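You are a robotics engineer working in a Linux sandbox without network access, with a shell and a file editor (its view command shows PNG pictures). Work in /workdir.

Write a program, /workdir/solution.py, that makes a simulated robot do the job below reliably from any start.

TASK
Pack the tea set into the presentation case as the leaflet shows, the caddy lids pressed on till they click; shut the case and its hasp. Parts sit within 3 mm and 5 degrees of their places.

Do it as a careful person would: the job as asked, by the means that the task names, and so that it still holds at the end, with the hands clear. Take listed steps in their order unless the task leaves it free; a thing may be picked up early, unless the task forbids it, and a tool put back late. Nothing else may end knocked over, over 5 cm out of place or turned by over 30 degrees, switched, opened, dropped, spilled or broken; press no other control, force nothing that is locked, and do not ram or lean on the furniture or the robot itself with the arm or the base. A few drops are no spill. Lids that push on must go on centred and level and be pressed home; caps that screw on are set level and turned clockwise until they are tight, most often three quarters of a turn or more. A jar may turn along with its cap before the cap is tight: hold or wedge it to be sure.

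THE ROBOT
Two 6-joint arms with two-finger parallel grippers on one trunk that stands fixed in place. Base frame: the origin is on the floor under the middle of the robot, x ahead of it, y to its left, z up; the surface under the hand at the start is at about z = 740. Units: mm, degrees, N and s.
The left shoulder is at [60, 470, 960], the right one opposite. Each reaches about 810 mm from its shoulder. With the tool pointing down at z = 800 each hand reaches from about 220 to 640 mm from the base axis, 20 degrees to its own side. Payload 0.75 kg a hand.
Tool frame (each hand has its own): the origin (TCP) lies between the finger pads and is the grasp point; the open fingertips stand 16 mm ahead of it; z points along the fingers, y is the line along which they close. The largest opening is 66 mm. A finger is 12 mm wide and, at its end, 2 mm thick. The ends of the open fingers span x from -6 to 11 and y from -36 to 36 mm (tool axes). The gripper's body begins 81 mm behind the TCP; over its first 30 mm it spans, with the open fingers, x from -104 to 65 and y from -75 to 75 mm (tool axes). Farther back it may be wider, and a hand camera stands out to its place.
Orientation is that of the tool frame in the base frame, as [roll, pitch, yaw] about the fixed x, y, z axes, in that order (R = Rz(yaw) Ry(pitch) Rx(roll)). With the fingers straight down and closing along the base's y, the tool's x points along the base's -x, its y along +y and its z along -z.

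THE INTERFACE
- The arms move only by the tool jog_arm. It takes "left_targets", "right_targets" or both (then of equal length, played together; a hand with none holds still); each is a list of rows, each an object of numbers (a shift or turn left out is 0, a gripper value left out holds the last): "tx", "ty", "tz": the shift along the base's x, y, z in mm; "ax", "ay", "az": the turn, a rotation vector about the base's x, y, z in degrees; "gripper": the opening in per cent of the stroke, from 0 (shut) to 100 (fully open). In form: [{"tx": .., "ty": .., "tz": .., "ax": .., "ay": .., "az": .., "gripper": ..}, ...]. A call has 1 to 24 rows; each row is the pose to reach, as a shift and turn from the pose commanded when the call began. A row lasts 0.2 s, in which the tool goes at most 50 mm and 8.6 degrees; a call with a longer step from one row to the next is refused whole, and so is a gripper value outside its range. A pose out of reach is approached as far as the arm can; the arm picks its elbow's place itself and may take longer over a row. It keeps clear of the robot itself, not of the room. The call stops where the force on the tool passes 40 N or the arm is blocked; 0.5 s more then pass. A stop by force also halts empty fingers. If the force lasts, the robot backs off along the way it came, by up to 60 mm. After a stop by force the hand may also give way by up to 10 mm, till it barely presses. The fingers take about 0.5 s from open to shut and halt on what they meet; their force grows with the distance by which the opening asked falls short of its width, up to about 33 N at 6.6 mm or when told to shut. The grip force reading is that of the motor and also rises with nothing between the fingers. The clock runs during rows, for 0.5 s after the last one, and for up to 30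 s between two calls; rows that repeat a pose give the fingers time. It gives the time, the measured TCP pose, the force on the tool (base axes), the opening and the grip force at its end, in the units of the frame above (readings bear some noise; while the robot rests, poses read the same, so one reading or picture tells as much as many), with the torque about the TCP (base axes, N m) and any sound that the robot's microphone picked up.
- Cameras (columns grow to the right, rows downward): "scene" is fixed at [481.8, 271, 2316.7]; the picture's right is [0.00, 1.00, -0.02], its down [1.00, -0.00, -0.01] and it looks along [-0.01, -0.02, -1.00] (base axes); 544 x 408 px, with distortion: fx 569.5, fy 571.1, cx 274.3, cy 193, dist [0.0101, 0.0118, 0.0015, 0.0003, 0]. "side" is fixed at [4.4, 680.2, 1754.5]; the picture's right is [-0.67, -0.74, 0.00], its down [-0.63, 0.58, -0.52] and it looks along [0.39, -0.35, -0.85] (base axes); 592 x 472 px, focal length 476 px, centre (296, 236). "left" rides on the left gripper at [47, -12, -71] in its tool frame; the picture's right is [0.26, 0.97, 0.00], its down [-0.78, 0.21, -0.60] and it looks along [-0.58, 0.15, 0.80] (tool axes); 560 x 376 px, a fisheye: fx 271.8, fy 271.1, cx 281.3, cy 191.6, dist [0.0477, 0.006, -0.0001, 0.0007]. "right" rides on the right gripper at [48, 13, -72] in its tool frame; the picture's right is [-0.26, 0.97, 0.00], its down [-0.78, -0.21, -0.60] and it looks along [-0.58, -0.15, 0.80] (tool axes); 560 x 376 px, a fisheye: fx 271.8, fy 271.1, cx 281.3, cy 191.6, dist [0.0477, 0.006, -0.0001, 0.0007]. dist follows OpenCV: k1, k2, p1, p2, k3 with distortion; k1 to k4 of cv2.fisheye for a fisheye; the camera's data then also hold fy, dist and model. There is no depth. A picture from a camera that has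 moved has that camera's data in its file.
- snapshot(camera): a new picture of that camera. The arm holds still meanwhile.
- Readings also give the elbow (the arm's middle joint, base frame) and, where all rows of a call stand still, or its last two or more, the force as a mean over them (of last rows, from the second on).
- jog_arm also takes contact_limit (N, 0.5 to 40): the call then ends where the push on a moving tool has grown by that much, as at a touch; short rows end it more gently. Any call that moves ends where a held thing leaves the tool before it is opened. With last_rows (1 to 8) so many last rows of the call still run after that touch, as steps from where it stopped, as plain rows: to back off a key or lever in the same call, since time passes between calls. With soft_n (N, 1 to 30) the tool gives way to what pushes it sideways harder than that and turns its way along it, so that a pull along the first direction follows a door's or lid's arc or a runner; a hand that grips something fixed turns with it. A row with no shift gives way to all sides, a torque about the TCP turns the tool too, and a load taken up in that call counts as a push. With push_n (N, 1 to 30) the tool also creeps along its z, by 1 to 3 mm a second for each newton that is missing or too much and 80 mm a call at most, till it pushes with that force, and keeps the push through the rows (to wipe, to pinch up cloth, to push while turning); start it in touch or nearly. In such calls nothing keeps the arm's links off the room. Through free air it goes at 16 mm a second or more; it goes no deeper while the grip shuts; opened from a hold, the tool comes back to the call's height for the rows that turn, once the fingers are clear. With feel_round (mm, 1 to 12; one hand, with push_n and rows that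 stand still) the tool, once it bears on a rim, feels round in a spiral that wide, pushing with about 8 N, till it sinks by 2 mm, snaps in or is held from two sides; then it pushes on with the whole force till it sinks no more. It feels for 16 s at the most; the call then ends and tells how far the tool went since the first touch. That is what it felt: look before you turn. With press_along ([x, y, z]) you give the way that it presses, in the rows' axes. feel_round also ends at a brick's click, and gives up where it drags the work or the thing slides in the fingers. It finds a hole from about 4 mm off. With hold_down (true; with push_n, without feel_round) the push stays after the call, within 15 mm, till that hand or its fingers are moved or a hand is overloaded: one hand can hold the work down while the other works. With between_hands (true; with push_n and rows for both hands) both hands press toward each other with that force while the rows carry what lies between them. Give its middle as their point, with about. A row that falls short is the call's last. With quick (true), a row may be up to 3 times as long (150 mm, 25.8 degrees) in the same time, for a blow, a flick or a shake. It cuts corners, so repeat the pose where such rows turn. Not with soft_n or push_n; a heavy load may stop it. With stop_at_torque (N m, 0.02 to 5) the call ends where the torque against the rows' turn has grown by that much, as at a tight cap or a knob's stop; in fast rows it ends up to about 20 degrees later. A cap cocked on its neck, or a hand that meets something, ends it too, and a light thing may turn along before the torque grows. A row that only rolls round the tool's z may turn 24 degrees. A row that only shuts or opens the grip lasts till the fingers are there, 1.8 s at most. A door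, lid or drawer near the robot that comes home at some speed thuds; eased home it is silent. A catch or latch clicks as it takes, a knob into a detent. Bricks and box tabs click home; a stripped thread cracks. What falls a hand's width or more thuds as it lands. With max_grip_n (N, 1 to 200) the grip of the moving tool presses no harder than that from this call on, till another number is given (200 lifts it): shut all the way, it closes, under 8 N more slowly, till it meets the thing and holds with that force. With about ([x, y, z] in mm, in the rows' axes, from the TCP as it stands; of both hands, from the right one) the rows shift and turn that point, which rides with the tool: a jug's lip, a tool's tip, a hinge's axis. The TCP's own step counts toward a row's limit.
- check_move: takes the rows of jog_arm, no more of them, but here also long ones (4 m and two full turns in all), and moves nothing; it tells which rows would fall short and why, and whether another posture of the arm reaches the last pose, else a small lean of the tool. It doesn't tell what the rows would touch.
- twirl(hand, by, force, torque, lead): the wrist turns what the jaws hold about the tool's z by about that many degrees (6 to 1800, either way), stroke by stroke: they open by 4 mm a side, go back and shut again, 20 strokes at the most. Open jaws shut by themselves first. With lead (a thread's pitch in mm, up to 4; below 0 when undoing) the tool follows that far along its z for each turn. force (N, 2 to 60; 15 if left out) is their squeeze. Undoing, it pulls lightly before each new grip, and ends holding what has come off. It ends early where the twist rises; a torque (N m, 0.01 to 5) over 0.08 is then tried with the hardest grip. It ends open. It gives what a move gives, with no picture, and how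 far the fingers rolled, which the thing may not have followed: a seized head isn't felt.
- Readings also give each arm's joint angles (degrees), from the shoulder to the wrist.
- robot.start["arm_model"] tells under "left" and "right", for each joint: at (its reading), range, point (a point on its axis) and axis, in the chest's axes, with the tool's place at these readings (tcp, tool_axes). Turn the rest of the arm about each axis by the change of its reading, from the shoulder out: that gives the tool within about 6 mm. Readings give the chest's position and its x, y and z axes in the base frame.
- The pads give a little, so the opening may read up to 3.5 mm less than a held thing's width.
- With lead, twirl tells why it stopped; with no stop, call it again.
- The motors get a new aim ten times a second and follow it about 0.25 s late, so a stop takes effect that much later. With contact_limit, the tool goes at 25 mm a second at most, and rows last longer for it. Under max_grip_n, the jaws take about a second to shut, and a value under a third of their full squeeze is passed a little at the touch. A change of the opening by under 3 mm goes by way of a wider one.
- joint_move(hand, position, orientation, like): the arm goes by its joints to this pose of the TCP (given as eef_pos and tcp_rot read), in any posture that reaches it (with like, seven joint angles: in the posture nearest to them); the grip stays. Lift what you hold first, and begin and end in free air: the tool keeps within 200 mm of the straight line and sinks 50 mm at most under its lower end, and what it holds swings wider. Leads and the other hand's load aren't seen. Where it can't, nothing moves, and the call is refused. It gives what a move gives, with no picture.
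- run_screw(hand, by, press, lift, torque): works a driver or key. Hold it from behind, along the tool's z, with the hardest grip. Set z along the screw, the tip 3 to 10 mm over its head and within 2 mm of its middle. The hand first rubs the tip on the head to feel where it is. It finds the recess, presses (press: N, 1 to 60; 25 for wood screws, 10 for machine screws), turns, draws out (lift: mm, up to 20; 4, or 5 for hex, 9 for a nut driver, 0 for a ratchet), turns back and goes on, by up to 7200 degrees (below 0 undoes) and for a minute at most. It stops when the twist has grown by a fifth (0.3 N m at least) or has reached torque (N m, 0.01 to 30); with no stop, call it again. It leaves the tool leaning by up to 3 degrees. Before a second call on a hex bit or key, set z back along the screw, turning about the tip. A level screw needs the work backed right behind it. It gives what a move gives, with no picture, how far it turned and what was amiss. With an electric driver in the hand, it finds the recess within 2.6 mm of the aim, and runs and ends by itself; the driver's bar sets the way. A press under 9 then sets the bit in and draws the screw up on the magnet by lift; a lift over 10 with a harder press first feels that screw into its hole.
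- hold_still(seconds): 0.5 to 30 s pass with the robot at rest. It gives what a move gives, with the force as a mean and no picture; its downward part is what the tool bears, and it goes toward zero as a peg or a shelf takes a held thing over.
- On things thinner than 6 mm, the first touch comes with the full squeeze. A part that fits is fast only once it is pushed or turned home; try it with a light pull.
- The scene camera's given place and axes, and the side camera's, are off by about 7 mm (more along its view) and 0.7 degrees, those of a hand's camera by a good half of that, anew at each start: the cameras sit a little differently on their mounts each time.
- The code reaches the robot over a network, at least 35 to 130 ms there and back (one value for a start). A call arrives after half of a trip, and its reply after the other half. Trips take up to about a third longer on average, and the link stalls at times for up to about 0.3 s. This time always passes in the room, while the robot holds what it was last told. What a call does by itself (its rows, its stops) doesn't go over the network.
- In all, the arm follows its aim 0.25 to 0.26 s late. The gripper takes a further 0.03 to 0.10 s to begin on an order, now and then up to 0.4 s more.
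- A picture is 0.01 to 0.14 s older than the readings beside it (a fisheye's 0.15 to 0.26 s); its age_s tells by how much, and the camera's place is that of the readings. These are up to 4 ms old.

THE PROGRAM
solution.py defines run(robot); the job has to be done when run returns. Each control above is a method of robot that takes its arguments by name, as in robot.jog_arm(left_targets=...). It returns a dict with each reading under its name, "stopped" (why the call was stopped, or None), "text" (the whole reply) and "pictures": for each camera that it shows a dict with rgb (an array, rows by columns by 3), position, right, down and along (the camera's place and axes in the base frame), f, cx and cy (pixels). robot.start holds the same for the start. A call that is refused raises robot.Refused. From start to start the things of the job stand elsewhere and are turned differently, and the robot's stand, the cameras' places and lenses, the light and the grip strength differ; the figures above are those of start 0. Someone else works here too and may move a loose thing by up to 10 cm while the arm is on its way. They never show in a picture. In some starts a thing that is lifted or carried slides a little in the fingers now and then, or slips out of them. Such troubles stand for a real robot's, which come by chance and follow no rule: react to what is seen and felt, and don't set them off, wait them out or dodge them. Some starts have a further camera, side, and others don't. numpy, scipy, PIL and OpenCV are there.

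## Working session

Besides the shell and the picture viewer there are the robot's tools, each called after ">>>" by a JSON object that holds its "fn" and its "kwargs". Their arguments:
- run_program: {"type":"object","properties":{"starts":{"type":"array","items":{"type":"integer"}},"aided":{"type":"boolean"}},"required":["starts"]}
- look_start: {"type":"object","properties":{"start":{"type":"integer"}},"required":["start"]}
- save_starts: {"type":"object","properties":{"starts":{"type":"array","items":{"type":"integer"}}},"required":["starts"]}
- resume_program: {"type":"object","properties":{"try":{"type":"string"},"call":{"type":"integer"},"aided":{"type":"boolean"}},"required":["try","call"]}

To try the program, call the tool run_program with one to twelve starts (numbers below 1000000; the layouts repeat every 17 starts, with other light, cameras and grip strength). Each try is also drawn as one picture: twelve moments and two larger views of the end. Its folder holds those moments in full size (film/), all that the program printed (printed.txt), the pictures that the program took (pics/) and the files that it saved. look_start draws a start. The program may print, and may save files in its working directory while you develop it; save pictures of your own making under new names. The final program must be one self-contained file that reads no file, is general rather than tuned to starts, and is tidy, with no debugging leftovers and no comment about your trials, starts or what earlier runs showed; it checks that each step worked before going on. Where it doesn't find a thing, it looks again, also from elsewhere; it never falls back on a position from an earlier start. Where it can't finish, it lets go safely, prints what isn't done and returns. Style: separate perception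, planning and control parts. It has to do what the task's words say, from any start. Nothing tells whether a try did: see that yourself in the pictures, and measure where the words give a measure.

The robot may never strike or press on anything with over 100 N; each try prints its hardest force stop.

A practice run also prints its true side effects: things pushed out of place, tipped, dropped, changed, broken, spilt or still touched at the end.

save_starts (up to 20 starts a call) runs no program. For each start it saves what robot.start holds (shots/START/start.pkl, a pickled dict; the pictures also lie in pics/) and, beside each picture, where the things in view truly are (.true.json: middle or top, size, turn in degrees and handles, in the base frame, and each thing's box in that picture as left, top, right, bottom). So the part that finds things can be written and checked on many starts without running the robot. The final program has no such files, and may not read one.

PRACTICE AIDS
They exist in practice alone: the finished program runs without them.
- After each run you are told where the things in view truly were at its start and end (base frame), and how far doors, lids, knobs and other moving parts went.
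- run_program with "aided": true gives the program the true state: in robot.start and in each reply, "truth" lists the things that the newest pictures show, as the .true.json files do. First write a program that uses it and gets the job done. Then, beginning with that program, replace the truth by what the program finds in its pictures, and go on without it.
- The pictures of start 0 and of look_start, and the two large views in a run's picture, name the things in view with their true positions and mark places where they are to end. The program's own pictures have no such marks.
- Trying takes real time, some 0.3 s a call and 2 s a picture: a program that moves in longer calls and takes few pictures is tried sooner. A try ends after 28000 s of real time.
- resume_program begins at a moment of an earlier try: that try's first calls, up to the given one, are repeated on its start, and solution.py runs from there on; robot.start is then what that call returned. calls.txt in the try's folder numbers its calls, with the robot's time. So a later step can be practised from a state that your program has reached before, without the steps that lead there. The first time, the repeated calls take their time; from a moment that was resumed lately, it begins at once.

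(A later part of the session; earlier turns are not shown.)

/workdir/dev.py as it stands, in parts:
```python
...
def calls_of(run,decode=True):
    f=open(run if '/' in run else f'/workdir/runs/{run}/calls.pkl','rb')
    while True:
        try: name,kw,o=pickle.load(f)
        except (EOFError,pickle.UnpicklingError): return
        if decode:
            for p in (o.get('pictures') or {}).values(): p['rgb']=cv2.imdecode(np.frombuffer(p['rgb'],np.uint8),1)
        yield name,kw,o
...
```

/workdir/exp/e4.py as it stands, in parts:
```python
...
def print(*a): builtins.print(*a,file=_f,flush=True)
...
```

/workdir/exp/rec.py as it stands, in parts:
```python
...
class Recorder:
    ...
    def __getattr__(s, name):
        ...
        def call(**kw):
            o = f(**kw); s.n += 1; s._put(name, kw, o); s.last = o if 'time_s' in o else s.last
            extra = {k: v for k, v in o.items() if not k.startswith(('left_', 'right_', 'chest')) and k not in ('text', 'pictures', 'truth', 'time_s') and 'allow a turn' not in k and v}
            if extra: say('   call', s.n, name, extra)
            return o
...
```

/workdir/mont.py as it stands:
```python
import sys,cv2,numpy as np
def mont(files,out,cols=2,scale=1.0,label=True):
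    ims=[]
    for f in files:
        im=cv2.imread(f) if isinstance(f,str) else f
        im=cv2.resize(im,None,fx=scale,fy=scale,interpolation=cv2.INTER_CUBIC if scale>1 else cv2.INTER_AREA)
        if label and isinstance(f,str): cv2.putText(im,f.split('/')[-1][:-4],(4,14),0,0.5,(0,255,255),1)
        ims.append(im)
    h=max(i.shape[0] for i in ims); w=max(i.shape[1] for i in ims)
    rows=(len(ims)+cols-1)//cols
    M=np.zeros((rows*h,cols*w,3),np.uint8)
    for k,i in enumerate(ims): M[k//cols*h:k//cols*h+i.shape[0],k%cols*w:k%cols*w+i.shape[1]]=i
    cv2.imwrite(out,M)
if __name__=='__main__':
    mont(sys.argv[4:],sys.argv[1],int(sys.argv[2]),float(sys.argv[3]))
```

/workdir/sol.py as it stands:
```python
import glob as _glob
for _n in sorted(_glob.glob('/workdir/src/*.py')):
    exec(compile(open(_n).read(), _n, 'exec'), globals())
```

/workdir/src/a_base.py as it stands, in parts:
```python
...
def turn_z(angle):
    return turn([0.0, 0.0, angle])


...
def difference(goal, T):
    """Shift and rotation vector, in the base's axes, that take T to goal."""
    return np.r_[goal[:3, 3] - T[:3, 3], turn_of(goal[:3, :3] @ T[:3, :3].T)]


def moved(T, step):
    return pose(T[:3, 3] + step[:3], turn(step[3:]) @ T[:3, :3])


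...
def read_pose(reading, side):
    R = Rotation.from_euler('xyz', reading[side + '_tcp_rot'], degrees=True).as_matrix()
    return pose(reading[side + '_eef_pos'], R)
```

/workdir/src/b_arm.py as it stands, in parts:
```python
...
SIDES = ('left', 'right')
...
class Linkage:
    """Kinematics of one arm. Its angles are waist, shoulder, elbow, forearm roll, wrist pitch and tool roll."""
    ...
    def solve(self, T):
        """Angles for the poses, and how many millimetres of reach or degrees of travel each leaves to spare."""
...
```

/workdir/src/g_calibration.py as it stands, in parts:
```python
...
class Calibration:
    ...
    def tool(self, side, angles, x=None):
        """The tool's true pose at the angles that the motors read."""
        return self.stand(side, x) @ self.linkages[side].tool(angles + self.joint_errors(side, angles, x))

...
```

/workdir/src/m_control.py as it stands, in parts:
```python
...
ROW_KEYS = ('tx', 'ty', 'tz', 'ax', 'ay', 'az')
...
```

View /workdir/v/a.png

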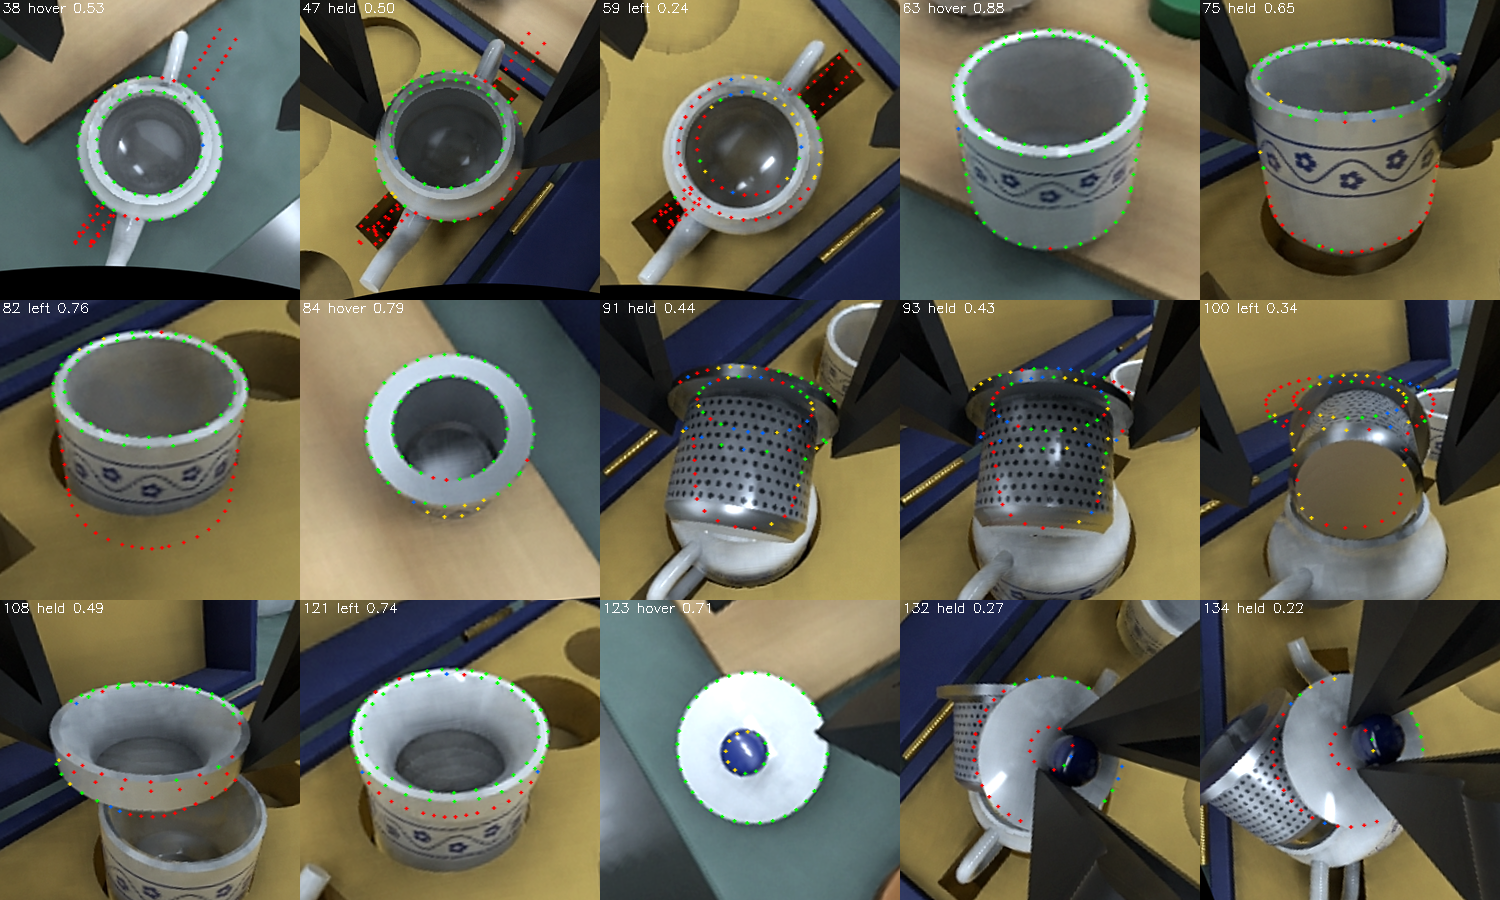

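```bash
cd /workdir; grep -E "^   (hover|held|left)" runs/016_start9/log.txt | awk '{printf "%s%s ", $1,$2} END {print ""}' | cut -c200-; grep -E "^   (hover|held|left)" runs/016_start13/log.txt | awk '{printf "%s%s:%s ", $1,$2,$3} END {print ""}'; grep -E "^ leg|call" runs/016_start9/log.txt | cut -c1-150 | tail -32
```

```text
58 left#165 hover#168 held#177 held#179 left#190 hover#193 held#203 held#205 left#214 hover#217 held#225 held#227 left#238 hover#242 held#254 held#256 left#263 hover#266 held#276 held#278 left#290 hover#293 held#304 held#306 left#315 hover#318 held#328 held#330 left#342 hover#345 held#354 held#356 left#365 hover#369 held#377 held#379 left#388 hover#390 held#398 held#400 left#408 hover#410 held#418 held#420 left#432 hover#436 held#446 held#448 left#458 hover#461 held#468 held#470 left#482 hover#485 held#494 held#496 left#505 hover#507 held#515 held#517 left#529 hover#531 held#540 held#542 left#551 
hover#33:teapot held#42:teapot held#44:teapot left#53:teapot hover#56:pitcher held#63:pitcher held#65:pitcher left#72:pitcher hover#74:infuser held#82:infuser held#84:infuser left#96:infuser hover#99:sieve held#106:sieve held#108:sieve left#117:sieve hover#120:teapot held#127:teapot held#129:teapot left#137:teapot hover#141:red held#148:red held#150:red left#162:red hover#165:green held#173:green held#175:green left#180:green hover#183:green held#193:green held#195:green left#205:green hover#209:red held#217:red held#219:red left#226:red hover#229:green held#237:green held#239:green left#248:green hover#251:green held#259:green held#261:green left#271:green hover#275:saucer held#282:saucer held#284:saucer left#294:saucer hover#297:saucer held#304:saucer held#306:saucer left#314:saucer hover#317:saucer held#324:saucer held#326:saucer left#334:saucer hover#337:saucer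 held#346:saucer held#348:saucer left#354:saucer hover#357:saucer held#365:saucer held#367:saucer left#379:saucer hover#382:saucer held#392:saucer held#394:saucer left#406:saucer hover#408:cup held#415:cup held#417:cup left#423:cup hover#426:cup held#434:cup held#436:cup left#448:cup hover#451:cup held#458:cup held#460:cup left#469:cup hover#471:scoop held#479:scoop held#481:scoop left#491:scoop 
   call 516 jog_arm {'stops so far': '1, the hardest at 40 N'}
   call 518 jog_arm {'stops so far': '1, the hardest at 40 N'}
   call 519 jog_arm {'stops so far': '1, the hardest at 40 N'}
   call 520 jog_arm {'stops so far': '1, the hardest at 40 N'}
   call 521 jog_arm {'stops so far': '1, the hardest at 40 N'}
   call 522 jog_arm {'stops so far': '1, the hardest at 40 N'}
   call 523 jog_arm {'stops so far': '1, the hardest at 40 N'}
   call 524 jog_arm {'stops so far': '1, the hardest at 40 N'}
   call 525 jog_arm {'stops so far': '1, the hardest at 40 N'}
   call 526 jog_arm {'stops so far': '1, the hardest at 40 N'}
   call 527 jog_arm {'stops so far': '1, the hardest at 40 N'}
   call 528 jog_arm {'stops so far': '1, the hardest at 40 N'}
 leg scoop right risk 1.59 lean 10 tilt 0 final
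   call 530 jog_arm {'stops so far': '1, the hardest at 40 N'}
   call 532 jog_arm {'stops so far': '1, the hardest at 40 N'}
   call 533 jog_arm {'stops so far': '1, the hardest at 40 N'}
   call 534 jog_arm {'stops so far': '1, the hardest at 40 N'}
   call 535 jog_arm {'stops so far': '1, the hardest at 40 N'}
   call 536 jog_arm {'stops so far': '1, the hardest at 40 N'}
   call 537 jog_arm {'stops so far': '1, the hardest at 40 N'}
   call 538 jog_arm {'stops so far': '1, the hardest at 40 N'}
   call 539 jog_arm {'stops so far': '1, the hardest at 40 N'}
   call 541 jog_arm {'stops so far': '1, the hardest at 40 N'}
   call 543 jog_arm {'stops so far': '1, the hardest at 40 N'}
   call 544 jog_arm {'stops so far': '1, the hardest at 40 N'}
   call 545 jog_arm {'stops so far': '1, the hardest at 40 N'}
   call 546 jog_arm {'stops so far': '1, the hardest at 40 N'}
   call 547 jog_arm {'stops so far': '1, the hardest at 40 N'}
   call 548 jog_arm {'stops so far': '1, the hardest at 40 N'}
   call 549 jog_arm {'stops so far': '1, the hardest at 40 N'}
   call 550 jog_arm {'stops so far': '1, the hardest at 40 N'}
   call 552 jog_arm {'stops so far': '1, the hardest at 40 N'}
```

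```bash
cd /workdir; sed -i "s/'truth', 'time_s')/'truth', 'time_s', 'stops so far')/; s/and 'allow a turn' not in k and v}/and 'allow a turn' not in k and not k.startswith('stopped in') and v}/" exp/rec.py; ./py exp/nv.py 016_start9 147 156 177 217 242 254 263 276 318 328 342 436 446 458 461 468 485 494 531 540
```

```text
(no output)
```

View /workdir/v/a.png

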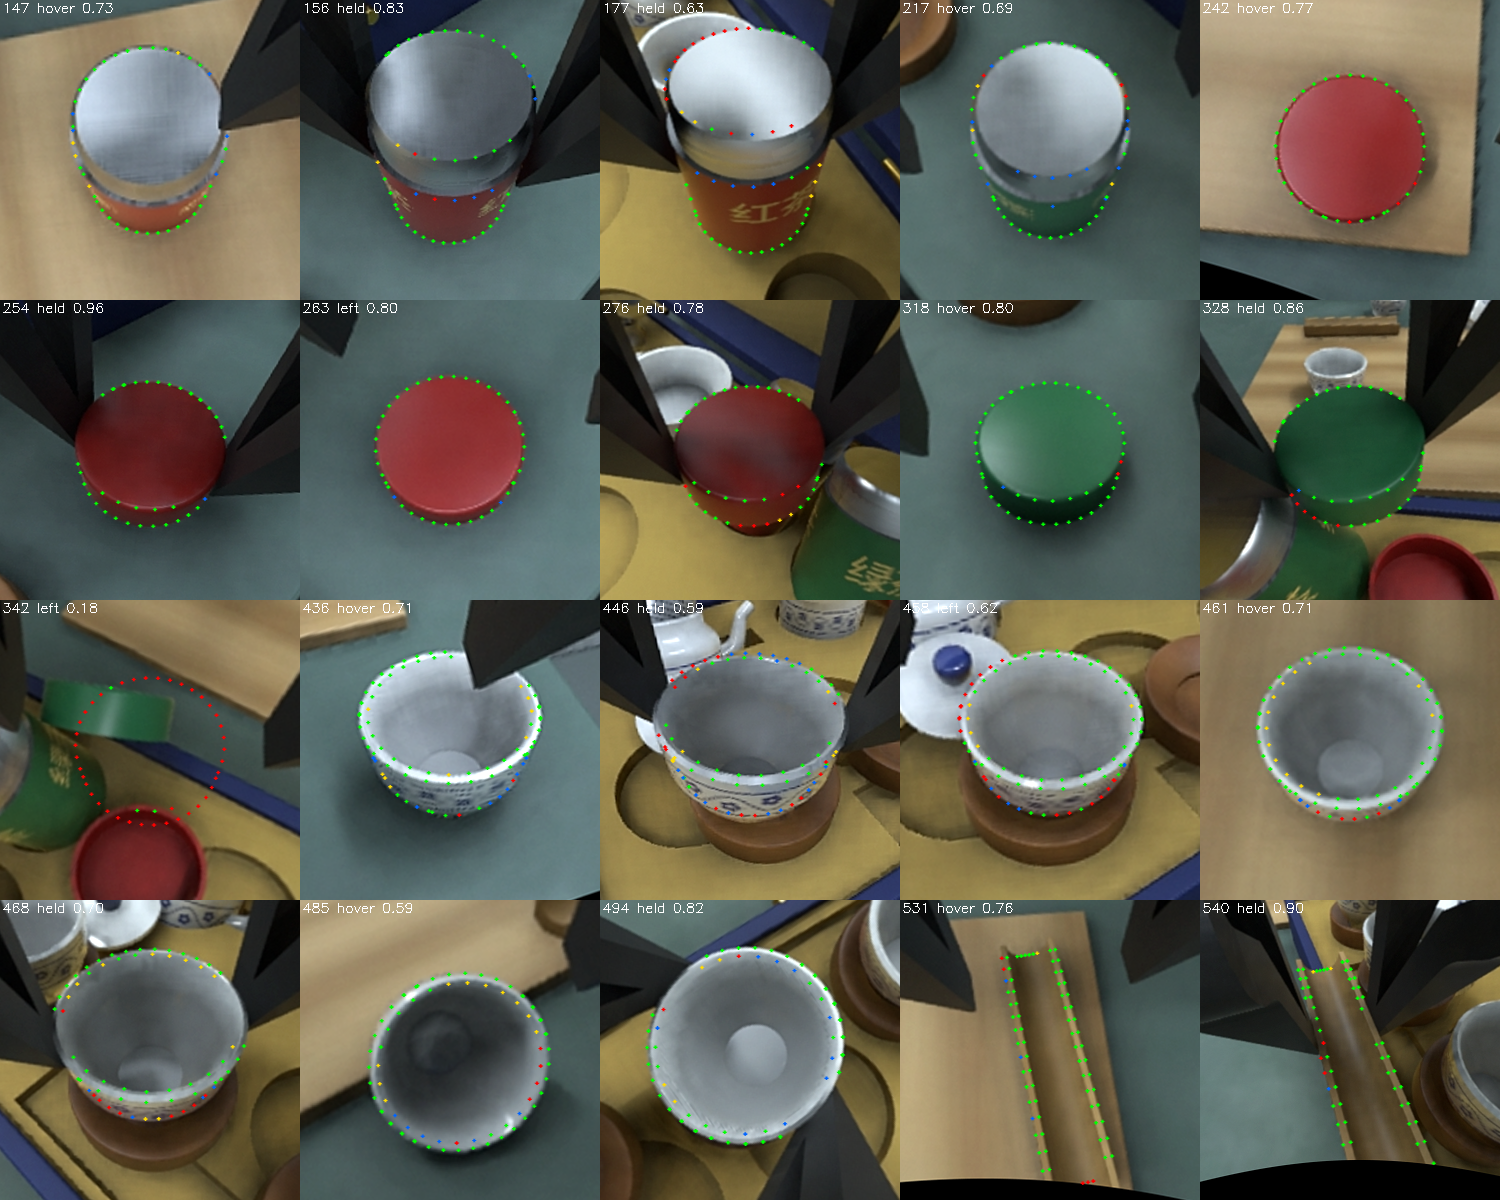

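```bash
cd /workdir; cat > exp/lag.py <<'EOF'
from mk import *
def moves(run):
    it=calls_of(run,False); st=next(it)[2]; L={s:Linkage(st,s) for s in SIDES}; cmd={s:read_pose(st,s) for s in SIDES}; prev={s:L[s].solve(cmd[s])[0] for s in SIDES}; n=0
    for name,kw,o in it:
        if name=='note': continue
        n+=1
        if name!='jog_arm': continue
        s='left' if 'left_targets' in kw else 'right'; rows=kw[s+'_targets']
        C=np.array([moved(cmd[s],np.array([r.get(k,0) for k in ROW_KEYS])) for r in rows]); c0=L[s].solve(cmd[s])[0]
        cmd[s]=read_pose(o,s) if o['stopped'] else C[-1]; a=L[s].solve(read_pose(o,s))[0]
        yield dict(n=n,side=s,cmds=L[s].solve(C)[0],c0=c0,a0=prev[s],a=a,gap=o[s+'_finger_gap'],grip=o[s+'_finger_force'],force=np.array(o[s+'_force']),T=read_pose(o,s),L=L[s],stopped=o['stopped'],kw=kw)
        prev[s]=a
if __name__=='__main__':
  np.set_printoptions(precision=2,formatter={'float':lambda x:'%6.2f'%x})
  for m in moves(sys.argv[1]):
    if int(sys.argv[2])<=m['n']<=int(sys.argv[3]): print(m['n'],m['side'][0],'%2d'%len(m['cmds']),'g%2.0f'%m['grip'],'moved',np.clip(m['a']-m['a0'],-9.99,9.99)[:5],'last',(m['cmds'][-1]-np.vstack([m['c0'],m['cmds']])[max(-5,-len(m['cmds'])-1)])[1:3],'lag',(m['cmds'][-1]-m['a'])[:5],'F',np.round(m['force']).astype(int))
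EOF
./py exp/lag.py 016_start9 36 122
```

```text
36 l 24 g 0 moved [  4.86   9.99  -9.99   8.87  -9.99] last [  7.49  -5.74] lag [  0.39  -0.04   1.14   0.02  -3.82] F [-8  1  2]
37 l  2 g 0 moved [  0.00   0.02   0.00   0.15  -0.06] last [  0.00   0.00] lag [  0.38  -0.06   1.14  -0.13  -3.76] F [-8  1  2]
39 l  4 g 0 moved [  0.61   3.61  -1.38   0.24  -2.93] last [  3.70  -1.43] lag [  0.09   0.04   1.09   0.56  -3.53] F [-9  0  1]
40 l  6 g 0 moved [  0.24   3.78  -0.46   0.82  -3.46] last [  1.92  -0.24] lag [  0.34   0.07   1.19   0.46  -3.55] F [-4  0  3]
41 l  3 g 0 moved [ -0.00   0.00   0.06   0.08   0.03] last [ -0.82   0.90] lag [  0.45  -0.75   2.02   0.45  -3.48] F [5 0 0]
42 l  1 g22 moved [  0.05  -0.07   0.21  -0.03  -0.17] last [  0.00   0.00] lag [  0.41  -0.68   1.81   0.48  -3.31] F [ 9 -1  1]
43 l  4 g21 moved [  0.01  -2.16  -0.26  -0.26   2.98] last [ -3.42  -1.13] lag [  0.19  -1.93   0.94  -0.03  -3.07] F [ 2  1 -8]
44 l 24 g22 moved [ -9.99  -7.48  -0.62  -8.16   5.24] last [ -0.11   0.19] lag [ -0.53  -1.16   0.29   1.55  -0.93] F [12 -4 -4]
45 l 24 g20 moved [ -9.99  -0.77   0.99  -2.94  -1.60] last [ -0.11   0.19] lag [  0.56  -1.04   0.42  -1.99  -1.59] F [ 2 -1 -4]
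46 l 10 g20 moved [ -2.24   9.99  -9.99  -0.41   9.99] last [ 15.06 -25.31] lag [  0.18  -1.01   1.53  -1.56  -2.01] F [-14  12  -1]
48 l  3 g20 moved [  0.31  -1.47   3.11  -1.96  -1.43] last [ -3.29   3.75] lag [  0.43  -2.83   2.17  -1.67  -2.38] F [ 17 -14  -4]
50 l  3 g20 moved [  0.01  -0.12   0.17  -0.05  -0.14] last [  0.03   0.19] lag [  0.39  -2.68   2.19  -1.72  -2.74] F [ 5 -4 -4]
51 l  3 g20 moved [ -0.16   0.01  -0.37  -0.07  -0.06] last [ -0.04  -0.75] lag [  0.19  -2.73   1.81  -1.72  -2.82] F [ 8 -8 -5]
52 l  3 g20 moved [ -0.04  -0.42   1.05  -0.01  -0.74] last [ -0.04   0.72] lag [  0.60  -2.35   1.49  -1.74  -2.21] F [ 2 -3 -5]
53 l  3 g20 moved [  0.08  -0.12  -0.92  -0.14   0.77] last [  1.69  -1.21] lag [  0.58  -0.54   1.20  -1.61  -2.37] F [-14  12  -1]
54 l  3 g21 moved [ -0.03   0.26   0.56   0.17  -0.67] last [  0.23   0.93] lag [  0.60  -0.56   1.57  -1.56  -2.20] F [ 4 -3  1]
55 l  4 g20 moved [  0.01   1.13   0.18  -0.20  -1.35] last [  1.00   0.61] lag [  0.65  -0.69   2.00  -1.69  -2.34] F [1 0 2]
56 l  5 g20 moved [  0.07   0.46   0.71  -0.31  -2.50] last [  1.29   0.75] lag [  0.55   0.75   2.28  -1.40  -2.73] F [ 2 -1 18]
57 l  1 g 0 moved [  0.01   1.18   0.15   0.47  -0.10] last [  0.00   0.00] lag [  0.54  -0.43   2.13  -1.87  -2.63] F [0 1 2]
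58 l  7 g 0 moved [  0.25  -6.83   1.45   0.07   5.52] last [ -3.15   0.69] lag [  0.71  -2.83   2.92  -1.53  -2.68] F [10 -9 -3]
60 l 24 g 0 moved [  9.99  -9.99   9.99  -9.99  -9.99] last [ -2.15   4.13] lag [  0.29   0.04  -0.12  -0.39   0.00] F [ 8 -3 -4]
61 l 24 g 0 moved [  9.99  -9.99   9.99  -9.99   0.26] last [ -2.14   4.12] lag [ -0.48  -0.04   1.11  -0.98  -3.09] F [ 7  2 -2]
62 l  6 g 0 moved [  4.53  -2.32   3.77  -1.89  -0.46] last [ -1.07   2.06] lag [ -0.09   0.14   1.46  -2.52  -3.11] F [ 7  3 -2]
64 l  4 g 0 moved [ -3.71   7.60  -0.14  -5.52  -5.28] last [  8.78  -1.09] lag [ -0.33   1.31   0.50  -3.41  -3.01] F [-6 -1  2]
65 l  3 g 0 moved [ -0.00  -0.04  -0.05  -0.63   0.00] last [ -0.04  -0.11] lag [ -0.29   1.31   0.44  -3.26  -2.75] F [-5  0  2]
66 l  3 g 0 moved [ -0.02   0.02  -0.06   0.04   0.02] last [  0.10  -0.09] lag [ -0.28   1.39   0.41  -3.48  -2.79] F [-5 -2  3]
67 l  6 g 0 moved [ -3.53   6.69  -0.17  -7.76  -5.40] last [  3.38  -0.90] lag [ -0.57   1.30   0.50  -4.77  -2.91] F [-6  0  4]
68 l  3 g 0 moved [  0.02  -0.13  -0.01  -0.73   0.14] last [ -1.17   0.61] lag [ -0.72   0.26   1.12  -4.78  -2.64] F [ 4  2 -6]
69 l  1 g22 moved [ -0.08  -0.03   0.01   0.09   0.05] last [  0.00   0.00] lag [ -0.64   0.29   1.10  -4.87  -2.70] F [3 2 1]
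70 l  4 g22 moved [ -0.01  -5.39  -0.34   5.24   2.78] last [ -5.57  -0.98] lag [ -0.40   0.10   0.46  -3.38  -2.28] F [ 1  0 -6]
71 l 24 g22 moved [ -9.99   9.99  -9.99   9.99  -4.94] last [  8.85 -14.13] lag [ -0.39   0.35  -0.92   2.15  -0.39] F [-8  8  0]
72 l  5 g22 moved [  0.07   9.99  -9.99   1.18   9.99] last [ 15.73 -28.19] lag [ -0.51   0.39  -0.88   1.61  -0.28] F [-13  14   2]
74 l  4 g22 moved [  0.38  -1.91   4.05   3.65  -3.24] last [ -3.88   4.93] lag [ -0.38  -1.59  -0.00   2.48  -0.68] F [ 12 -13  -4]
76 l  3 g22 moved [ -0.18  -0.04  -0.38   1.10   0.33] last [  1.80  -1.34] lag [ -0.57   0.25  -0.96   2.07  -0.30] F [-9 10  1]
77 l  3 g22 moved [  0.02   0.05  -0.32   0.51   0.23] last [ -0.58  -0.10] lag [ -0.35  -0.39  -0.74   1.81  -0.43] F [-8  8 -1]
78 l  4 g22 moved [ -0.04   0.74   1.33   0.13  -2.19] last [  1.62   1.40] lag [ -0.38   0.49  -0.67   1.37  -0.15] F [ 2 -1  2]
79 l  5 g22 moved [  0.06   1.87  -0.20  -1.03  -2.00] last [  1.44  -0.35] lag [ -0.38   0.50  -0.92   2.32  -0.41] F [-6  6  4]
80 l  1 g 0 moved [  0.05   0.06  -0.06   0.42  -0.64] last [  0.00   0.00] lag [ -0.43   0.44  -0.86   1.90   0.22] F [ 4 -5  4]
81 l  7 g 0 moved [  0.05  -9.99   9.99  -0.75  -2.94] last [ -5.58   6.10] lag [ -0.13  -1.22  -0.55   2.04  -0.27] F [ 10 -11  -3]
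83 l 12 g 0 moved [  9.99  -9.99   9.99   3.90   7.93] last [ -5.12   8.02] lag [ -0.20  -0.65   0.37   1.65  -0.71] F [ 8 -6 -4]
85 l  4 g 0 moved [ -0.23   6.68   1.15  -0.63  -7.81] last [  8.74   0.27] lag [ -0.55   1.42  -0.50   1.63  -0.58] F [ 2 -2  4]
86 l  4 g 0 moved [  0.02   2.45  -0.14  -0.16  -1.51] last [  2.18  -0.91] lag [ -0.59   1.14  -1.27   2.09  -0.36] F [-6  4  4]
87 l  3 g 0 moved [  0.01  -0.00  -0.41  -0.00   0.32] last [ -0.39  -0.33] lag [ -0.66   0.76  -1.19   2.22  -0.09] F [-6  4  0]
88 l  1 g22 moved [ -0.09  -0.06  -0.29   0.28   0.23] last [  0.00   0.00] lag [ -0.57   0.82  -0.90   1.94  -0.32] F [-4  3 -1]
89 l  4 g22 moved [  0.07  -2.77  -0.75  -0.11   3.63] last [ -4.12  -0.74] lag [ -0.51  -0.53  -0.89   2.07  -0.28] F [ 1  1 -7]
90 l 11 g22 moved [ -5.36   9.99  -9.99  -3.00   9.99] last [ 15.83 -30.14] lag [ -0.30   0.10  -0.46   1.56  -0.38] F [-15  13  -1]
92 l  8 g22 moved [  4.12  -9.99   9.99  -9.99  -9.99] last [ -3.42   9.11] lag [ -0.32  -1.59   0.38   1.65  -1.47] F [13 -9 -4]
94 l  3 g22 moved [ -0.16   0.36  -0.06  -1.08  -1.51] last [  2.12  -0.79] lag [ -0.63   0.17  -0.35   1.42  -1.70] F [-8  6  2]
95 l  3 g22 moved [  0.00   0.07   0.18  -0.38  -0.38] last [  0.08   0.89] lag [ -0.61   0.18   0.35   1.70  -1.48] F [ 2 -1  3]
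96 l  4 g22 moved [ -0.12   0.91   0.21  -1.03  -1.09] last [  1.28   0.37] lag [ -0.53   0.55   0.52   1.99  -1.85] F [ 0 -1  4]
97 l  5 g19 moved [ -0.10   1.71   0.14  -1.81  -3.27] last [  1.94   0.31] lag [ -0.20   1.27   0.81   2.14  -1.17] F [ 3 -2 10]
98 l  1 g 4 moved [  0.38   0.87   0.80   0.05   0.21] last [  0.00   0.00] lag [ -0.58   0.40   0.00   2.09  -1.38] F [-4  2  4]
99 l  6 g 0 moved [  0.74  -4.07   3.82  -0.02   0.61] last [ -4.54   3.35] lag [  0.73  -7.64   4.84   2.02   0.76] F [-8  6  2]
101 l 18 g 0 moved [  9.99  -9.99   9.99  -9.99  -1.10] last [  4.37   0.59] lag [  0.76   1.01   0.58   0.27  -0.86] F [1 0 4]
103 l  4 g 0 moved [ -2.63   8.11  -1.55  -9.99  -4.10] last [  8.13  -2.70] lag [  0.43   1.03  -0.57   0.70  -0.72] F [-5  2  3]
104 l  4 g 0 moved [ -1.23   3.69  -1.22  -4.89  -1.58] last [  3.58  -1.48] lag [  0.38   0.92  -0.82   1.71  -0.64] F [-5  2  5]
105 l  1 g22 moved [ -0.19   0.05  -0.37   0.82  -0.14] last [  0.00   0.00] lag [  0.57   0.87  -0.45   0.89  -0.50] F [-5  0  3]
106 l  4 g22 moved [ -0.01  -4.34   0.01   7.71   2.02] last [ -5.53   0.59] lag [  0.57  -0.32   0.13   0.21  -0.41] F [ 4 -2 -6]
107 l 24 g22 moved [ -9.99   9.99  -9.99   9.99   9.99] last [ 15.07 -29.41] lag [ -0.05  -1.57   2.68  -0.15  -1.12] F [-13  14   0]
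109 l  3 g22 moved [ -0.43   1.51  -3.58  -0.81   4.45] last [  1.27  -2.95] lag [  0.06  -1.80   3.31  -0.44  -1.69] F [-13  15   2]
111 l  3 g22 moved [ -0.01  -2.51   7.32  -0.54  -5.97] last [ -4.39   7.80] lag [  0.30  -3.67   3.79  -0.56  -1.84] F [ 16 -18  -4]
112 l  3 g22 moved [  0.13  -0.51   0.56  -0.21  -0.53] last [ -0.33   0.11] lag [  0.22  -3.49   3.34  -0.47  -1.37] F [ 17 -19  -4]
113 l  3 g21 moved [ -0.01  -0.17  -1.25   0.19   0.99] last [ -0.08  -1.02] lag [ -0.04  -3.40   3.57  -0.64  -1.80] F [ 7 -7 -3]
114 l  3 g22 moved [ -0.08   0.14   2.73  -0.17  -1.95] last [  0.99   1.29] lag [  0.01  -2.55   2.13  -0.60  -0.51] F [ 15 -16  -3]
115 l  3 g22 moved [  0.01  -0.37  -1.51  -0.05   1.49] last [ -0.98  -1.75] lag [  0.15  -3.16   1.89  -0.55  -0.96] F [ 0 -1 -7]
116 l  4 g22 moved [ -0.04   0.59   0.51  -0.29  -1.77] last [  2.61   1.29] lag [  0.15  -1.14   2.67  -0.38  -1.18] F [-3  3  3]
117 l 11 g22 moved [ -0.08   0.46  -0.49   0.26   0.29] last [ -1.90   1.60] lag [  0.21  -3.12   3.16  -0.53  -1.47] F [ 15 -16  -4]
118 l  3 g22 moved [ -0.00  -0.10   0.95  -0.14  -1.14] last [  1.60   0.04] lag [  0.42  -1.43   2.25  -0.49  -0.45] F [ 12 -13   4]
119 l  1 g 0 moved [ -0.00  -0.01   0.08   0.10   0.02] last [  0.00   0.00] lag [  0.42  -1.42   2.16  -0.58  -0.47] F [ 3 -4  0]
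120 l  6 g 0 moved [  0.27  -9.99   9.99  -0.28  -2.35] last [ -5.48   5.81] lag [  0.37  -3.11   3.03  -0.64  -1.05] F [ 12 -14  -2]
122 l 15 g 0 moved [ -8.53  -9.99   9.99   4.35   9.99] last [ -3.30   6.67] lag [  0.88  -1.59   2.41  -1.39  -1.99] F [ 6 -8 -4]
```

```bash
cd /workdir; ./py exp/lag.py 016_start9 1 36 | cut -c1-150; ./py - <<'EOF'
from mk import *
n=0
for name,kw,o in calls_of('016_start9',False):
    if name in('note','start'): continue
    n+=1
    if n in (44,107): print(o['text']); print(np.array([[r[k] for k in ROW_KEYS] for r in kw['left_targets']]))
EOF
```

```text
1 l 17 g 0 moved [  9.99  -9.99   9.99  -0.87  -9.99] last [ -5.78   7.88] lag [ -0.06  -0.06   1.00   1.08  -1.16] F [ 7 -1  2]
2 r 13 g 0 moved [ -9.99  -9.99   9.99   0.82  -9.99] last [ -2.95   7.39] lag [  0.40  -0.40   0.59  -0.62  -1.01] F [7 0 1]
4 l  5 g 0 moved [  3.44  -2.24  -4.58   0.69   9.99] last [ -1.65  -2.68] lag [ -0.26  -0.40   0.62   1.20  -0.97] F [ 1  0 -5]
6 l 10 g 0 moved [ -9.99   9.99  -9.99  -0.04  -9.99] last [  5.54  -3.08] lag [ -0.46   0.64   0.12   1.25  -1.20] F [-4  4  1]
8 l 12 g 0 moved [ -9.99  -3.07  -9.62   0.41   9.99] last [ -0.52  -2.02] lag [ -0.30  -0.40  -0.22   0.09  -0.04] F [ 1 -1 -5]
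10 l 14 g 0 moved [  9.99   9.99  -9.99  -0.54   6.19] last [  2.31  -3.24] lag [  0.18   0.79  -0.61  -0.11  -0.14] F [-9  3 -3]
12 l 21 g 0 moved [  9.99   9.99  -9.99  -1.45   4.54] last [  1.25  -2.03] lag [ -0.12  -1.29   2.33   1.14  -2.70] F [-14   1  -4]
14 l  7 g 0 moved [ -9.99   9.99  -9.99   1.12  -4.23] last [  3.40  -5.71] lag [ -0.34  -2.36   4.66   1.25  -4.27] F [-16   5  -5]
16 l  7 g 0 moved [ -9.66  -3.56   9.99  -0.18  -9.99] last [ -0.88   6.97] lag [ -0.57  -2.12   1.95   1.43  -2.66] F [15 -8  0]
18 l 16 g 0 moved [  9.99  -9.99   9.99   0.07   0.10] last [ -7.34   9.31] lag [ -0.66   0.00   1.26   1.35  -1.58] F [ 7 -1  1]
19 r  4 g 0 moved [ -4.60   2.54   5.09  -0.80   0.26] last [  4.09   4.59] lag [  0.48   1.15   0.08  -0.69  -0.34] F [0 0 2]
21 r 10 g 0 moved [  9.99   2.76  -9.99  -0.55   4.15] last [  0.58  -4.34] lag [  0.09   0.69  -0.66  -0.73   0.07] F [-6 -4 -4]
23 r 20 g 0 moved [ -9.99   9.99  -9.99  -0.62   8.74] last [  4.23  -5.87] lag [ -0.12   0.52  -1.40   0.21   0.83] F [-13  -4  -4]
25 r 12 g 0 moved [ -9.99  -0.04  -1.79   1.54   2.12] last [ -0.13  -0.17] lag [  0.43  -0.98  -0.10  -0.75  -0.16] F [4 0 0]
27 r 12 g 0 moved [  9.99   0.04   0.67  -0.55   0.01] last [ -0.02   0.19] lag [  0.38  -1.23   0.98  -1.11  -1.44] F [6 0 1]
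29 r  8 g 0 moved [  9.80   9.99  -3.23   0.05  -9.99] last [  3.27  -0.87] lag [  0.36  -0.74   0.72  -1.24  -1.60] F [-14  -4  -1]
31 r 19 g 0 moved [  9.99  -2.07   3.04  -0.46  -2.65] last [ 12.49 -21.66] lag [  0.49   0.45  -1.82  -0.95   1.14] F [-10 -11  -2]
33 r 12 g 0 moved [  9.99  -9.35   0.80  -0.99   9.99] last [ -1.83   0.15] lag [ -0.13  -0.94  -0.93   0.25   0.77] F [ 6 13  0]
35 r 22 g 0 moved [ -9.99  -9.99   9.99   2.01  -9.99] last [ -4.34   6.62] lag [  0.66  -0.44   0.63  -0.90  -0.63] F [8 0 2]
36 l 24 g 0 moved [  4.86   9.99  -9.99   8.87  -9.99] last [  7.49  -5.74] lag [  0.39  -0.04   1.14   0.02  -3.82] F [-8  1  2]
time_s: 119.3
left_eef_pos: [538.2, 313.2, 867.0]
left_tcp_rot: [177.9, 10.9, 154.1]
left_force: [11.9, -3.5, -3.5]
left_moment: [0.01, 0.25, 0.02]
left_finger_gap: 58.4
left_finger_force: 21.6
left_joint angles: [18.5, 28.5, 0.0, 87.6, -0.9, 52.8, -6.8]
left_elbow: [246.5, 408.4, 1199.8]
right_eef_pos: [336.8, -473.3, 967.6]
right_tcp_rot: [179.8, 3.3, -178.4]
right_force: [2.6, -0.1, 0.6]
right_moment: [-0.01, 0.11, 0.0]
right_finger_gap: 65.8
right_finger_force: 0.1
right_joint angles: [-1.0, -14.6, 0.0, 123.7, 0.4, 67.6, -2.7]
right_elbow: [44.0, -470.6, 1264.0]
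left joints allow a turn about the tool's z of: [170.0, -180.0]
chest position: [-0.1, 0.1, 960.0]
chest axes: [[1.0, 0.0, 0.0], [0.0, 1.0, 0.0], [0.0, 0.0, 1.0]]
[[  -2.64    0.91   29.34    0.19    0.55    0.19]
 [  -3.02    1.2    64.04    0.25    0.55    0.16]
 [  -3.02    1.2    64.04    0.25    0.55    0.16]
 [  -3.75   -8.15   62.65   -1.36   -0.09    5.3 ]
 [  -4.99  -15.88   61.18   -2.89   -0.55   10.36]
 [  -6.77  -23.51   59.63   -4.39   -0.84   15.44]
 [  -7.21  -31.24   59.52   -5.93   -1.35   20.53]
 [  -7.69  -38.96   59.49   -7.48   -1.83   25.61]
 [  -8.28  -46.68   59.46   -9.02   -2.26   30.7 ]
 [  -8.99  -54.38   59.44  -10.57   -2.64   35.8 ]
 [  -9.82  -62.07   59.42  -12.11   -2.98   40.9 ]
 [ -10.75  -69.75   59.4   -13.64   -3.28   46.01]
 [ -11.81  -77.41   59.39  -15.15   -3.53   51.12]
 [ -12.98  -85.06   59.38  -16.66   -3.73   56.24]
 [ -14.26  -92.68   59.37  -18.14   -3.89   61.37]
 [ -15.65 -100.29   59.37  -19.6    -4.     66.5 ]
 [ -17.16 -107.87   59.37  -21.04   -4.06   71.65]
 [ -18.78 -115.43   59.38  -22.45   -4.08   76.8 ]
 [ -20.51 -122.96   59.39  -23.83   -4.06   81.96]
 [ -22.36 -130.46   59.4   -25.17   -3.99   87.13]
 [ -24.32 -137.94   59.41  -26.48   -3.88   92.32]
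 [ -26.39 -145.38   59.43  -27.74   -3.73   97.51]
 [ -28.56 -152.79   59.46  -28.95   -3.54  102.72]
 [ -30.85 -160.17   59.48  -30.12   -3.3   107.93]]
time_s: 220.4
left_eef_pos: [533.2, -44.0, 838.5]
left_tcp_rot: [177.0, 32.4, 123.5]
left_force: [-12.8, 14.5, -0.1]
left_mean force: [-10.43, 10.97, 1.05]
left_moment: [-0.25, -0.11, 0.03]
left_finger_gap: 54.9
left_finger_force: 21.8
left_joint angles: [46.7, 62.7, 0.0, 34.4, 2.9, 50.4, -10.1]
left_elbow: [261.2, 254.5, 1044.6]
right_eef_pos: [336.5, -473.4, 969.1]
right_tcp_rot: [179.8, 3.7, -178.4]
right_force: [-0.5, 0.2, -0.9]
right_mean force: [-0.29, 0.06, -0.05]
right_moment: [-0.01, 0.02, 0.03]
right_finger_gap: 65.8
right_finger_force: 0.2
right_joint angles: [-1.0, -15.0, 0.0, 123.8, 0.4, 67.5, -2.8]
right_elbow: [39.7, -469.4, 1264.8]
left joints allow a turn about the tool's z of: [160.0, -180.0]
chest position: [-0.1, 0.1, 960.0]
chest axes: [[1.0, 0.0, 0.0], [0.0, 1.0, 0.0], [0.0, 0.0, 1.0]]
[[   5.25   -0.39   24.69   -0.02   -0.7     0.14]
 [   5.25   -0.39   24.69   -0.02   -0.7     0.14]
 [   8.55  -16.1    14.35    0.67    1.21    0.54]
 [  14.41  -32.64   14.93    0.95    1.74    1.  ]
 [  19.66  -49.9    15.68    1.21    2.13    1.54]
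 [  24.25  -67.85   16.64    1.43    2.4     2.13]
 [  28.1   -86.5    17.81    1.57    2.55    2.79]
 [  31.17 -105.81   19.22    1.64    2.58    3.49]
 [  33.36 -125.77   20.87    1.6     2.5     4.24]
 [  34.62 -146.34   22.78    1.43    2.34    5.03]
 [  34.88 -167.49   24.96    1.14    2.09    5.85]
 [  34.06 -189.16   27.43    0.69    1.78    6.7 ]
 [  32.1  -211.3    30.19    0.09    1.42    7.56]
 [  28.93 -233.86   33.26   -0.69    1.04    8.43]
 [  24.49 -256.75   36.65   -1.64    0.65    9.31]
 [  18.72 -279.9    40.35   -2.77    0.27   10.17]
 [  11.55 -303.23   44.37   -4.08   -0.08   11.02]
 [  11.55 -303.23   44.37   -4.08   -0.08   11.02]
 [  29.15 -322.7    43.49   -3.82    0.17   11.01]
 [  47.55 -342.81   43.28   -3.83    0.18   11.03]
 [  65.92 -362.86   43.06   -3.84    0.18   11.06]
 [  84.21 -382.77   42.84   -3.85    0.19   11.12]
 [  84.21 -382.77   42.84   -3.85    0.19   11.12]
 [  84.21 -382.77   42.84   -3.85    0.19   11.12]]
```

```bash
cd /workdir; cat > exp/lag2.py <<'EOF'
from lag import *
np.set_printoptions(formatter={'float':lambda x:'%5.1f'%x})
for m in moves(sys.argv[1]):
    if int(sys.argv[2])<=m['n']<=int(sys.argv[3]) and m['side'][0]==sys.argv[4] and len(m['cmds'])>1:
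        C=m['L'].tool(m['cmds'][-1]); d=difference(C,m['T']); R=turn_z(m['a'][0]); lag=m['cmds'][-1]-m['a']
        print(m['n'],'%2d'%len(m['cmds']),'q',np.round(m['a']).astype(int),'base',d,'arm',np.r_[d[:3]@R,d[3:]@R],'lag',lag,m['stopped'] and 'STOP' or '')
EOF
./py exp/lag2.py 016_start9 1 145 l | awk 'NR<14 || NR%3==0'
```

```text
1 17 q [ -8 -13 123  -1  70   0] base [ -0.7   3.4  -4.7   1.0  -0.4  -0.2] arm [ -1.2   3.2  -4.7   1.0  -0.2  -0.2] lag [ -0.1  -0.1   1.0   1.1  -1.2  -0.2] 
4  5 q [ -5 -16 118   0  85   0] base [  0.5   3.0  -1.6   1.2  -0.9   0.1] arm [  0.2   3.1  -1.6   1.3  -0.8   0.1] lag [ -0.3  -0.4   0.6   1.2  -1.0  -0.7] 
6 10 q [-25   7 106   0  65   3] base [  3.2  -0.6  -4.7   0.8  -0.9  -0.2] arm [  3.2   0.8  -4.7   1.1  -0.4  -0.2] lag [ -0.5   0.6   0.1   1.2  -1.2  -0.8] 
8 12 q [-56   4  97   0  76 -53] base [ -0.9  -1.6   3.9  -0.5  -0.4   0.3] arm [  0.8  -1.7   3.9   0.0  -0.7   0.3] lag [ -0.3  -0.4  -0.2   0.1  -0.0  -0.6] 
10 14 q [-16  18  78   0  82 -53] base [  3.6   0.1  -3.0  -0.1   0.1   0.1] arm [  3.4   1.1  -3.0  -0.1   0.0   0.1] lag [  0.2   0.8  -0.6  -0.1  -0.1   0.1] 
12 21 q [-5 32 56 -2 87 58] base [  1.1   2.8  -0.2   1.0  -1.7   0.1] arm [  0.8   2.8  -0.2   1.1  -1.7   0.1] lag [ -0.1  -1.3   2.3   1.1  -2.7  -0.1] 
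14  7 q [-15  42  39  -1  82  58] base [  0.7   0.6   0.1   0.5  -2.2   0.4] arm [  0.5   0.7   0.1   1.0  -2.0   0.4] lag [ -0.3  -2.4   4.7   1.2  -4.3  -0.6] 
16  7 q [-25  38  59  -1  66  59] base [  1.2  -2.1  12.5  -0.3  -3.0   0.4] arm [  2.0  -1.4  12.5   1.0  -2.8   0.4] lag [ -0.6  -2.1   2.0   1.4  -2.7  -1.2] 
18 16 q [ -8 -15 125  -1  66   4] base [ -1.1   1.3  -6.1   1.1  -0.5   0.6] arm [ -1.2   1.1  -6.1   1.1  -0.3   0.6] lag [ -0.7   0.0   1.3   1.3  -1.6  -1.7] 
36 24 q [ -3  31  90   8  51 140] base [  6.1   1.8  -3.3  -0.3  -2.6  -0.4] arm [  6.0   2.2  -3.3  -0.2  -2.6  -0.4] lag [  0.4  -0.0   1.1   0.0  -3.8   0.4] 
37  2 q [ -3  31  90   8  51 140] base [  5.9   1.4  -3.2  -0.5  -2.6  -0.2] arm [  5.9   1.8  -3.2  -0.3  -2.6  -0.2] lag [  0.4  -0.1   1.1  -0.1  -3.8   0.3] 
39  4 q [ -3  34  89   8  48 128] base [  5.2   0.7  -3.5  -0.1  -2.4  -0.0] arm [  5.2   1.0  -3.5   0.1  -2.4  -0.0] lag [  0.1   0.0   1.1   0.6  -3.5  -0.6] 
40  6 q [ -2  38  88   9  45 127] base [  4.2   2.4  -4.1  -0.1  -2.3  -0.3] arm [  4.1   2.6  -4.1  -0.0  -2.3  -0.3] lag [  0.3   0.1   1.2   0.5  -3.5  -0.1] 
43  4 q [ -2  36  88   9  48 128] base [  9.5   0.0  14.2  -0.4  -4.0  -0.5] arm [  9.5   0.4  14.2  -0.2  -4.0  -0.5] lag [  0.2  -1.9   0.9  -0.0  -3.1   0.3] 
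46 10 q [ -41   56   44   -3   68 -157] base [  0.1  -3.8   3.7  -2.0  -0.3  -0.3] arm [  2.5  -2.9   3.7  -1.3  -1.5  -0.3] lag [  0.2  -1.0   1.5  -1.6  -2.0   0.9] 
51  3 q [ -41   54   47   -5   66 -156] base [  3.7  -6.9  21.6  -3.5  -2.1  -0.5] arm [  7.3  -2.9  21.6  -1.3  -3.8  -0.5] lag [  0.2  -2.7   1.8  -1.7  -2.8   1.3] 
54  3 q [ -41   54   48   -5   65 -156] base [  2.7   0.2  -1.0  -1.7  -0.2  -0.2] arm [  1.9   1.9  -1.0  -1.2  -1.3  -0.2] lag [  0.6  -0.6   1.6  -1.6  -2.2   1.3] 
58  7 q [ -40   50   50   -5   67 -156] base [  3.0   1.5  15.2  -2.6  -1.4  -0.2] arm [  1.3   3.0  15.2  -1.1  -2.7  -0.2] lag [  0.7  -2.8   2.9  -1.5  -2.7   1.4] 
62  6 q [ 18  -1 141 -45  43 122] base [  0.8   1.7  -5.4   1.0  -1.6   0.9] arm [  1.3   1.3  -5.4   0.5  -1.8   0.9] lag [ -0.1   0.1   1.5  -2.5  -3.1   2.7] 
66  3 q [ 15   7 141 -51  38 127] base [  4.7   1.7  -7.5   0.9  -1.5   0.4] arm [  5.0   0.4  -7.5   0.5  -1.7   0.4] lag [ -0.3   1.4   0.4  -3.5  -2.8   3.9] 
70  4 q [ 11   8 140 -54  35 128] base [  5.8   0.8  -1.1   0.8  -2.2   0.5] arm [  5.8  -0.3  -1.1   0.4  -2.3   0.5] lag [ -0.4   0.1   0.5  -3.4  -2.3   3.4] 
74  4 q [-47  58  45  -5  43   8] base [  4.5  -2.9  20.2  -0.9  -2.2   1.2] arm [  5.1   1.3  20.2   1.0  -2.2   1.2] lag [ -0.4  -1.6  -0.0   2.5  -0.7  -2.5] 
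78  4 q [-48  59  45  -3  42   6] base [  0.3  -2.4  -1.0   0.3  -0.7   0.2] arm [  2.0  -1.4  -1.0   0.7  -0.3   0.2] lag [ -0.4   0.5  -0.7   1.4  -0.2  -1.1] 
83 12 q [-35  21 101   0  44   2] base [  2.3   1.2   3.9   0.3  -1.4   0.3] arm [  1.2   2.3   3.9   1.0  -1.0   0.3] lag [ -0.2  -0.7   0.4   1.7  -0.7  -1.5] 
87  3 q [-36  30 102  -1  35   3] base [  4.5  -4.5  -0.7   0.6  -1.1   0.4] arm [  6.3  -1.0  -0.7   1.1  -0.5   0.4] lag [ -0.7   0.8  -1.2   2.2  -0.1  -2.6] 
92  8 q [-37  42  73 -22  38  40] base [  4.4  -1.7  15.7  -0.6  -2.4   0.7] arm [  4.6   1.3  15.7   1.0  -2.3   0.7] lag [ -0.3  -1.6   0.4   1.6  -1.5  -1.5] 
96  4 q [-37  43  73 -25  35  41] base [  0.3  -0.2  -7.9   0.8  -0.8   0.8] arm [  0.3  -0.0  -7.9   1.1  -0.2   0.8] lag [ -0.5   0.5   0.5   2.0  -1.8  -1.9] 
101 18 q [ -4  14 126 -51  31 105] base [ -3.0   7.5  -9.5   0.9   0.8   0.5] arm [ -3.6   7.3  -9.5   0.8   0.8   0.5] lag [  0.8   1.0   0.6   0.3  -0.9   0.6] 
106  4 q [ -8  22 123 -58  27 109] base [  2.1   5.0   1.4   0.4  -0.6   0.3] arm [  1.4   5.2   1.4   0.5  -0.5   0.3] lag [  0.6  -0.3   0.1   0.2  -0.4   0.4] 
111  3 q [-47  62  38  -4  49  11] base [  1.0   2.7  21.2  -1.5  -0.9   0.4] arm [ -1.3   2.5  21.2  -0.4  -1.7   0.4] lag [  0.3  -3.7   3.8  -0.6  -1.8   0.2] 
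114  3 q [-47  61  40  -4  47  11] base [ -1.8  -0.0  16.8  -1.0  -0.3   0.0] arm [ -1.2  -1.4  16.8  -0.5  -0.9   0.0] lag [  0.0  -2.5   2.1  -0.6  -0.5   0.2] 
117 11 q [-47  62  39  -5  47  11] base [  0.4   1.8  18.5  -1.4  -0.7   0.3] arm [ -1.0   1.5  18.5  -0.4  -1.4   0.3] lag [  0.2  -3.1   3.2  -0.5  -1.5   0.1] 
122 15 q [-56  25  99  -1  68 -63] base [ -1.8   5.2   0.7  -1.7   0.4   0.8] arm [ -5.3   1.5   0.7  -1.3  -1.2   0.8] lag [  0.9  -1.6   2.4  -1.4  -2.0   0.9] 
126  4 q [-54  31 106  -4  53 -66] base [ -3.4   4.4  -8.5  -0.9   0.8   0.5] arm [ -5.6  -0.1  -8.5  -1.2  -0.2   0.5] lag [  0.6   0.4   1.7  -1.6  -2.2   1.5] 
130 24 q [-50  40  70  15  61  62] base [  2.6   3.6  -1.9   0.4  -1.4   0.6] arm [ -1.2   4.3  -1.9   1.3  -0.6   0.6] lag [ -0.0  -0.3   1.2   1.8  -1.2  -1.6] 
135  4 q [-49  55  45  15  68 122] base [ 14.9  27.8 -14.9   0.6  -1.1   3.3] arm [-11.0  29.6 -14.9   1.3  -0.3   3.3] lag [  2.3  -1.4   6.0   2.1  -4.3  -2.8] 
138  4 q [-48  54  48  16  65 121] base [  9.2  29.9 -32.6   2.1   0.2   2.9] arm [-16.0  26.9 -32.6   1.3   1.7   2.9] lag [  2.1   0.4   5.7   2.2  -3.9  -2.6] 
141  4 q [-47  54  48  16  65 121] base [  5.8  28.2 -32.2   2.1   0.3   2.7] arm [-16.9  23.3 -32.2   1.2   1.7   2.7] lag [  1.8   0.1   6.2   2.2  -4.0  -2.7] 
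```

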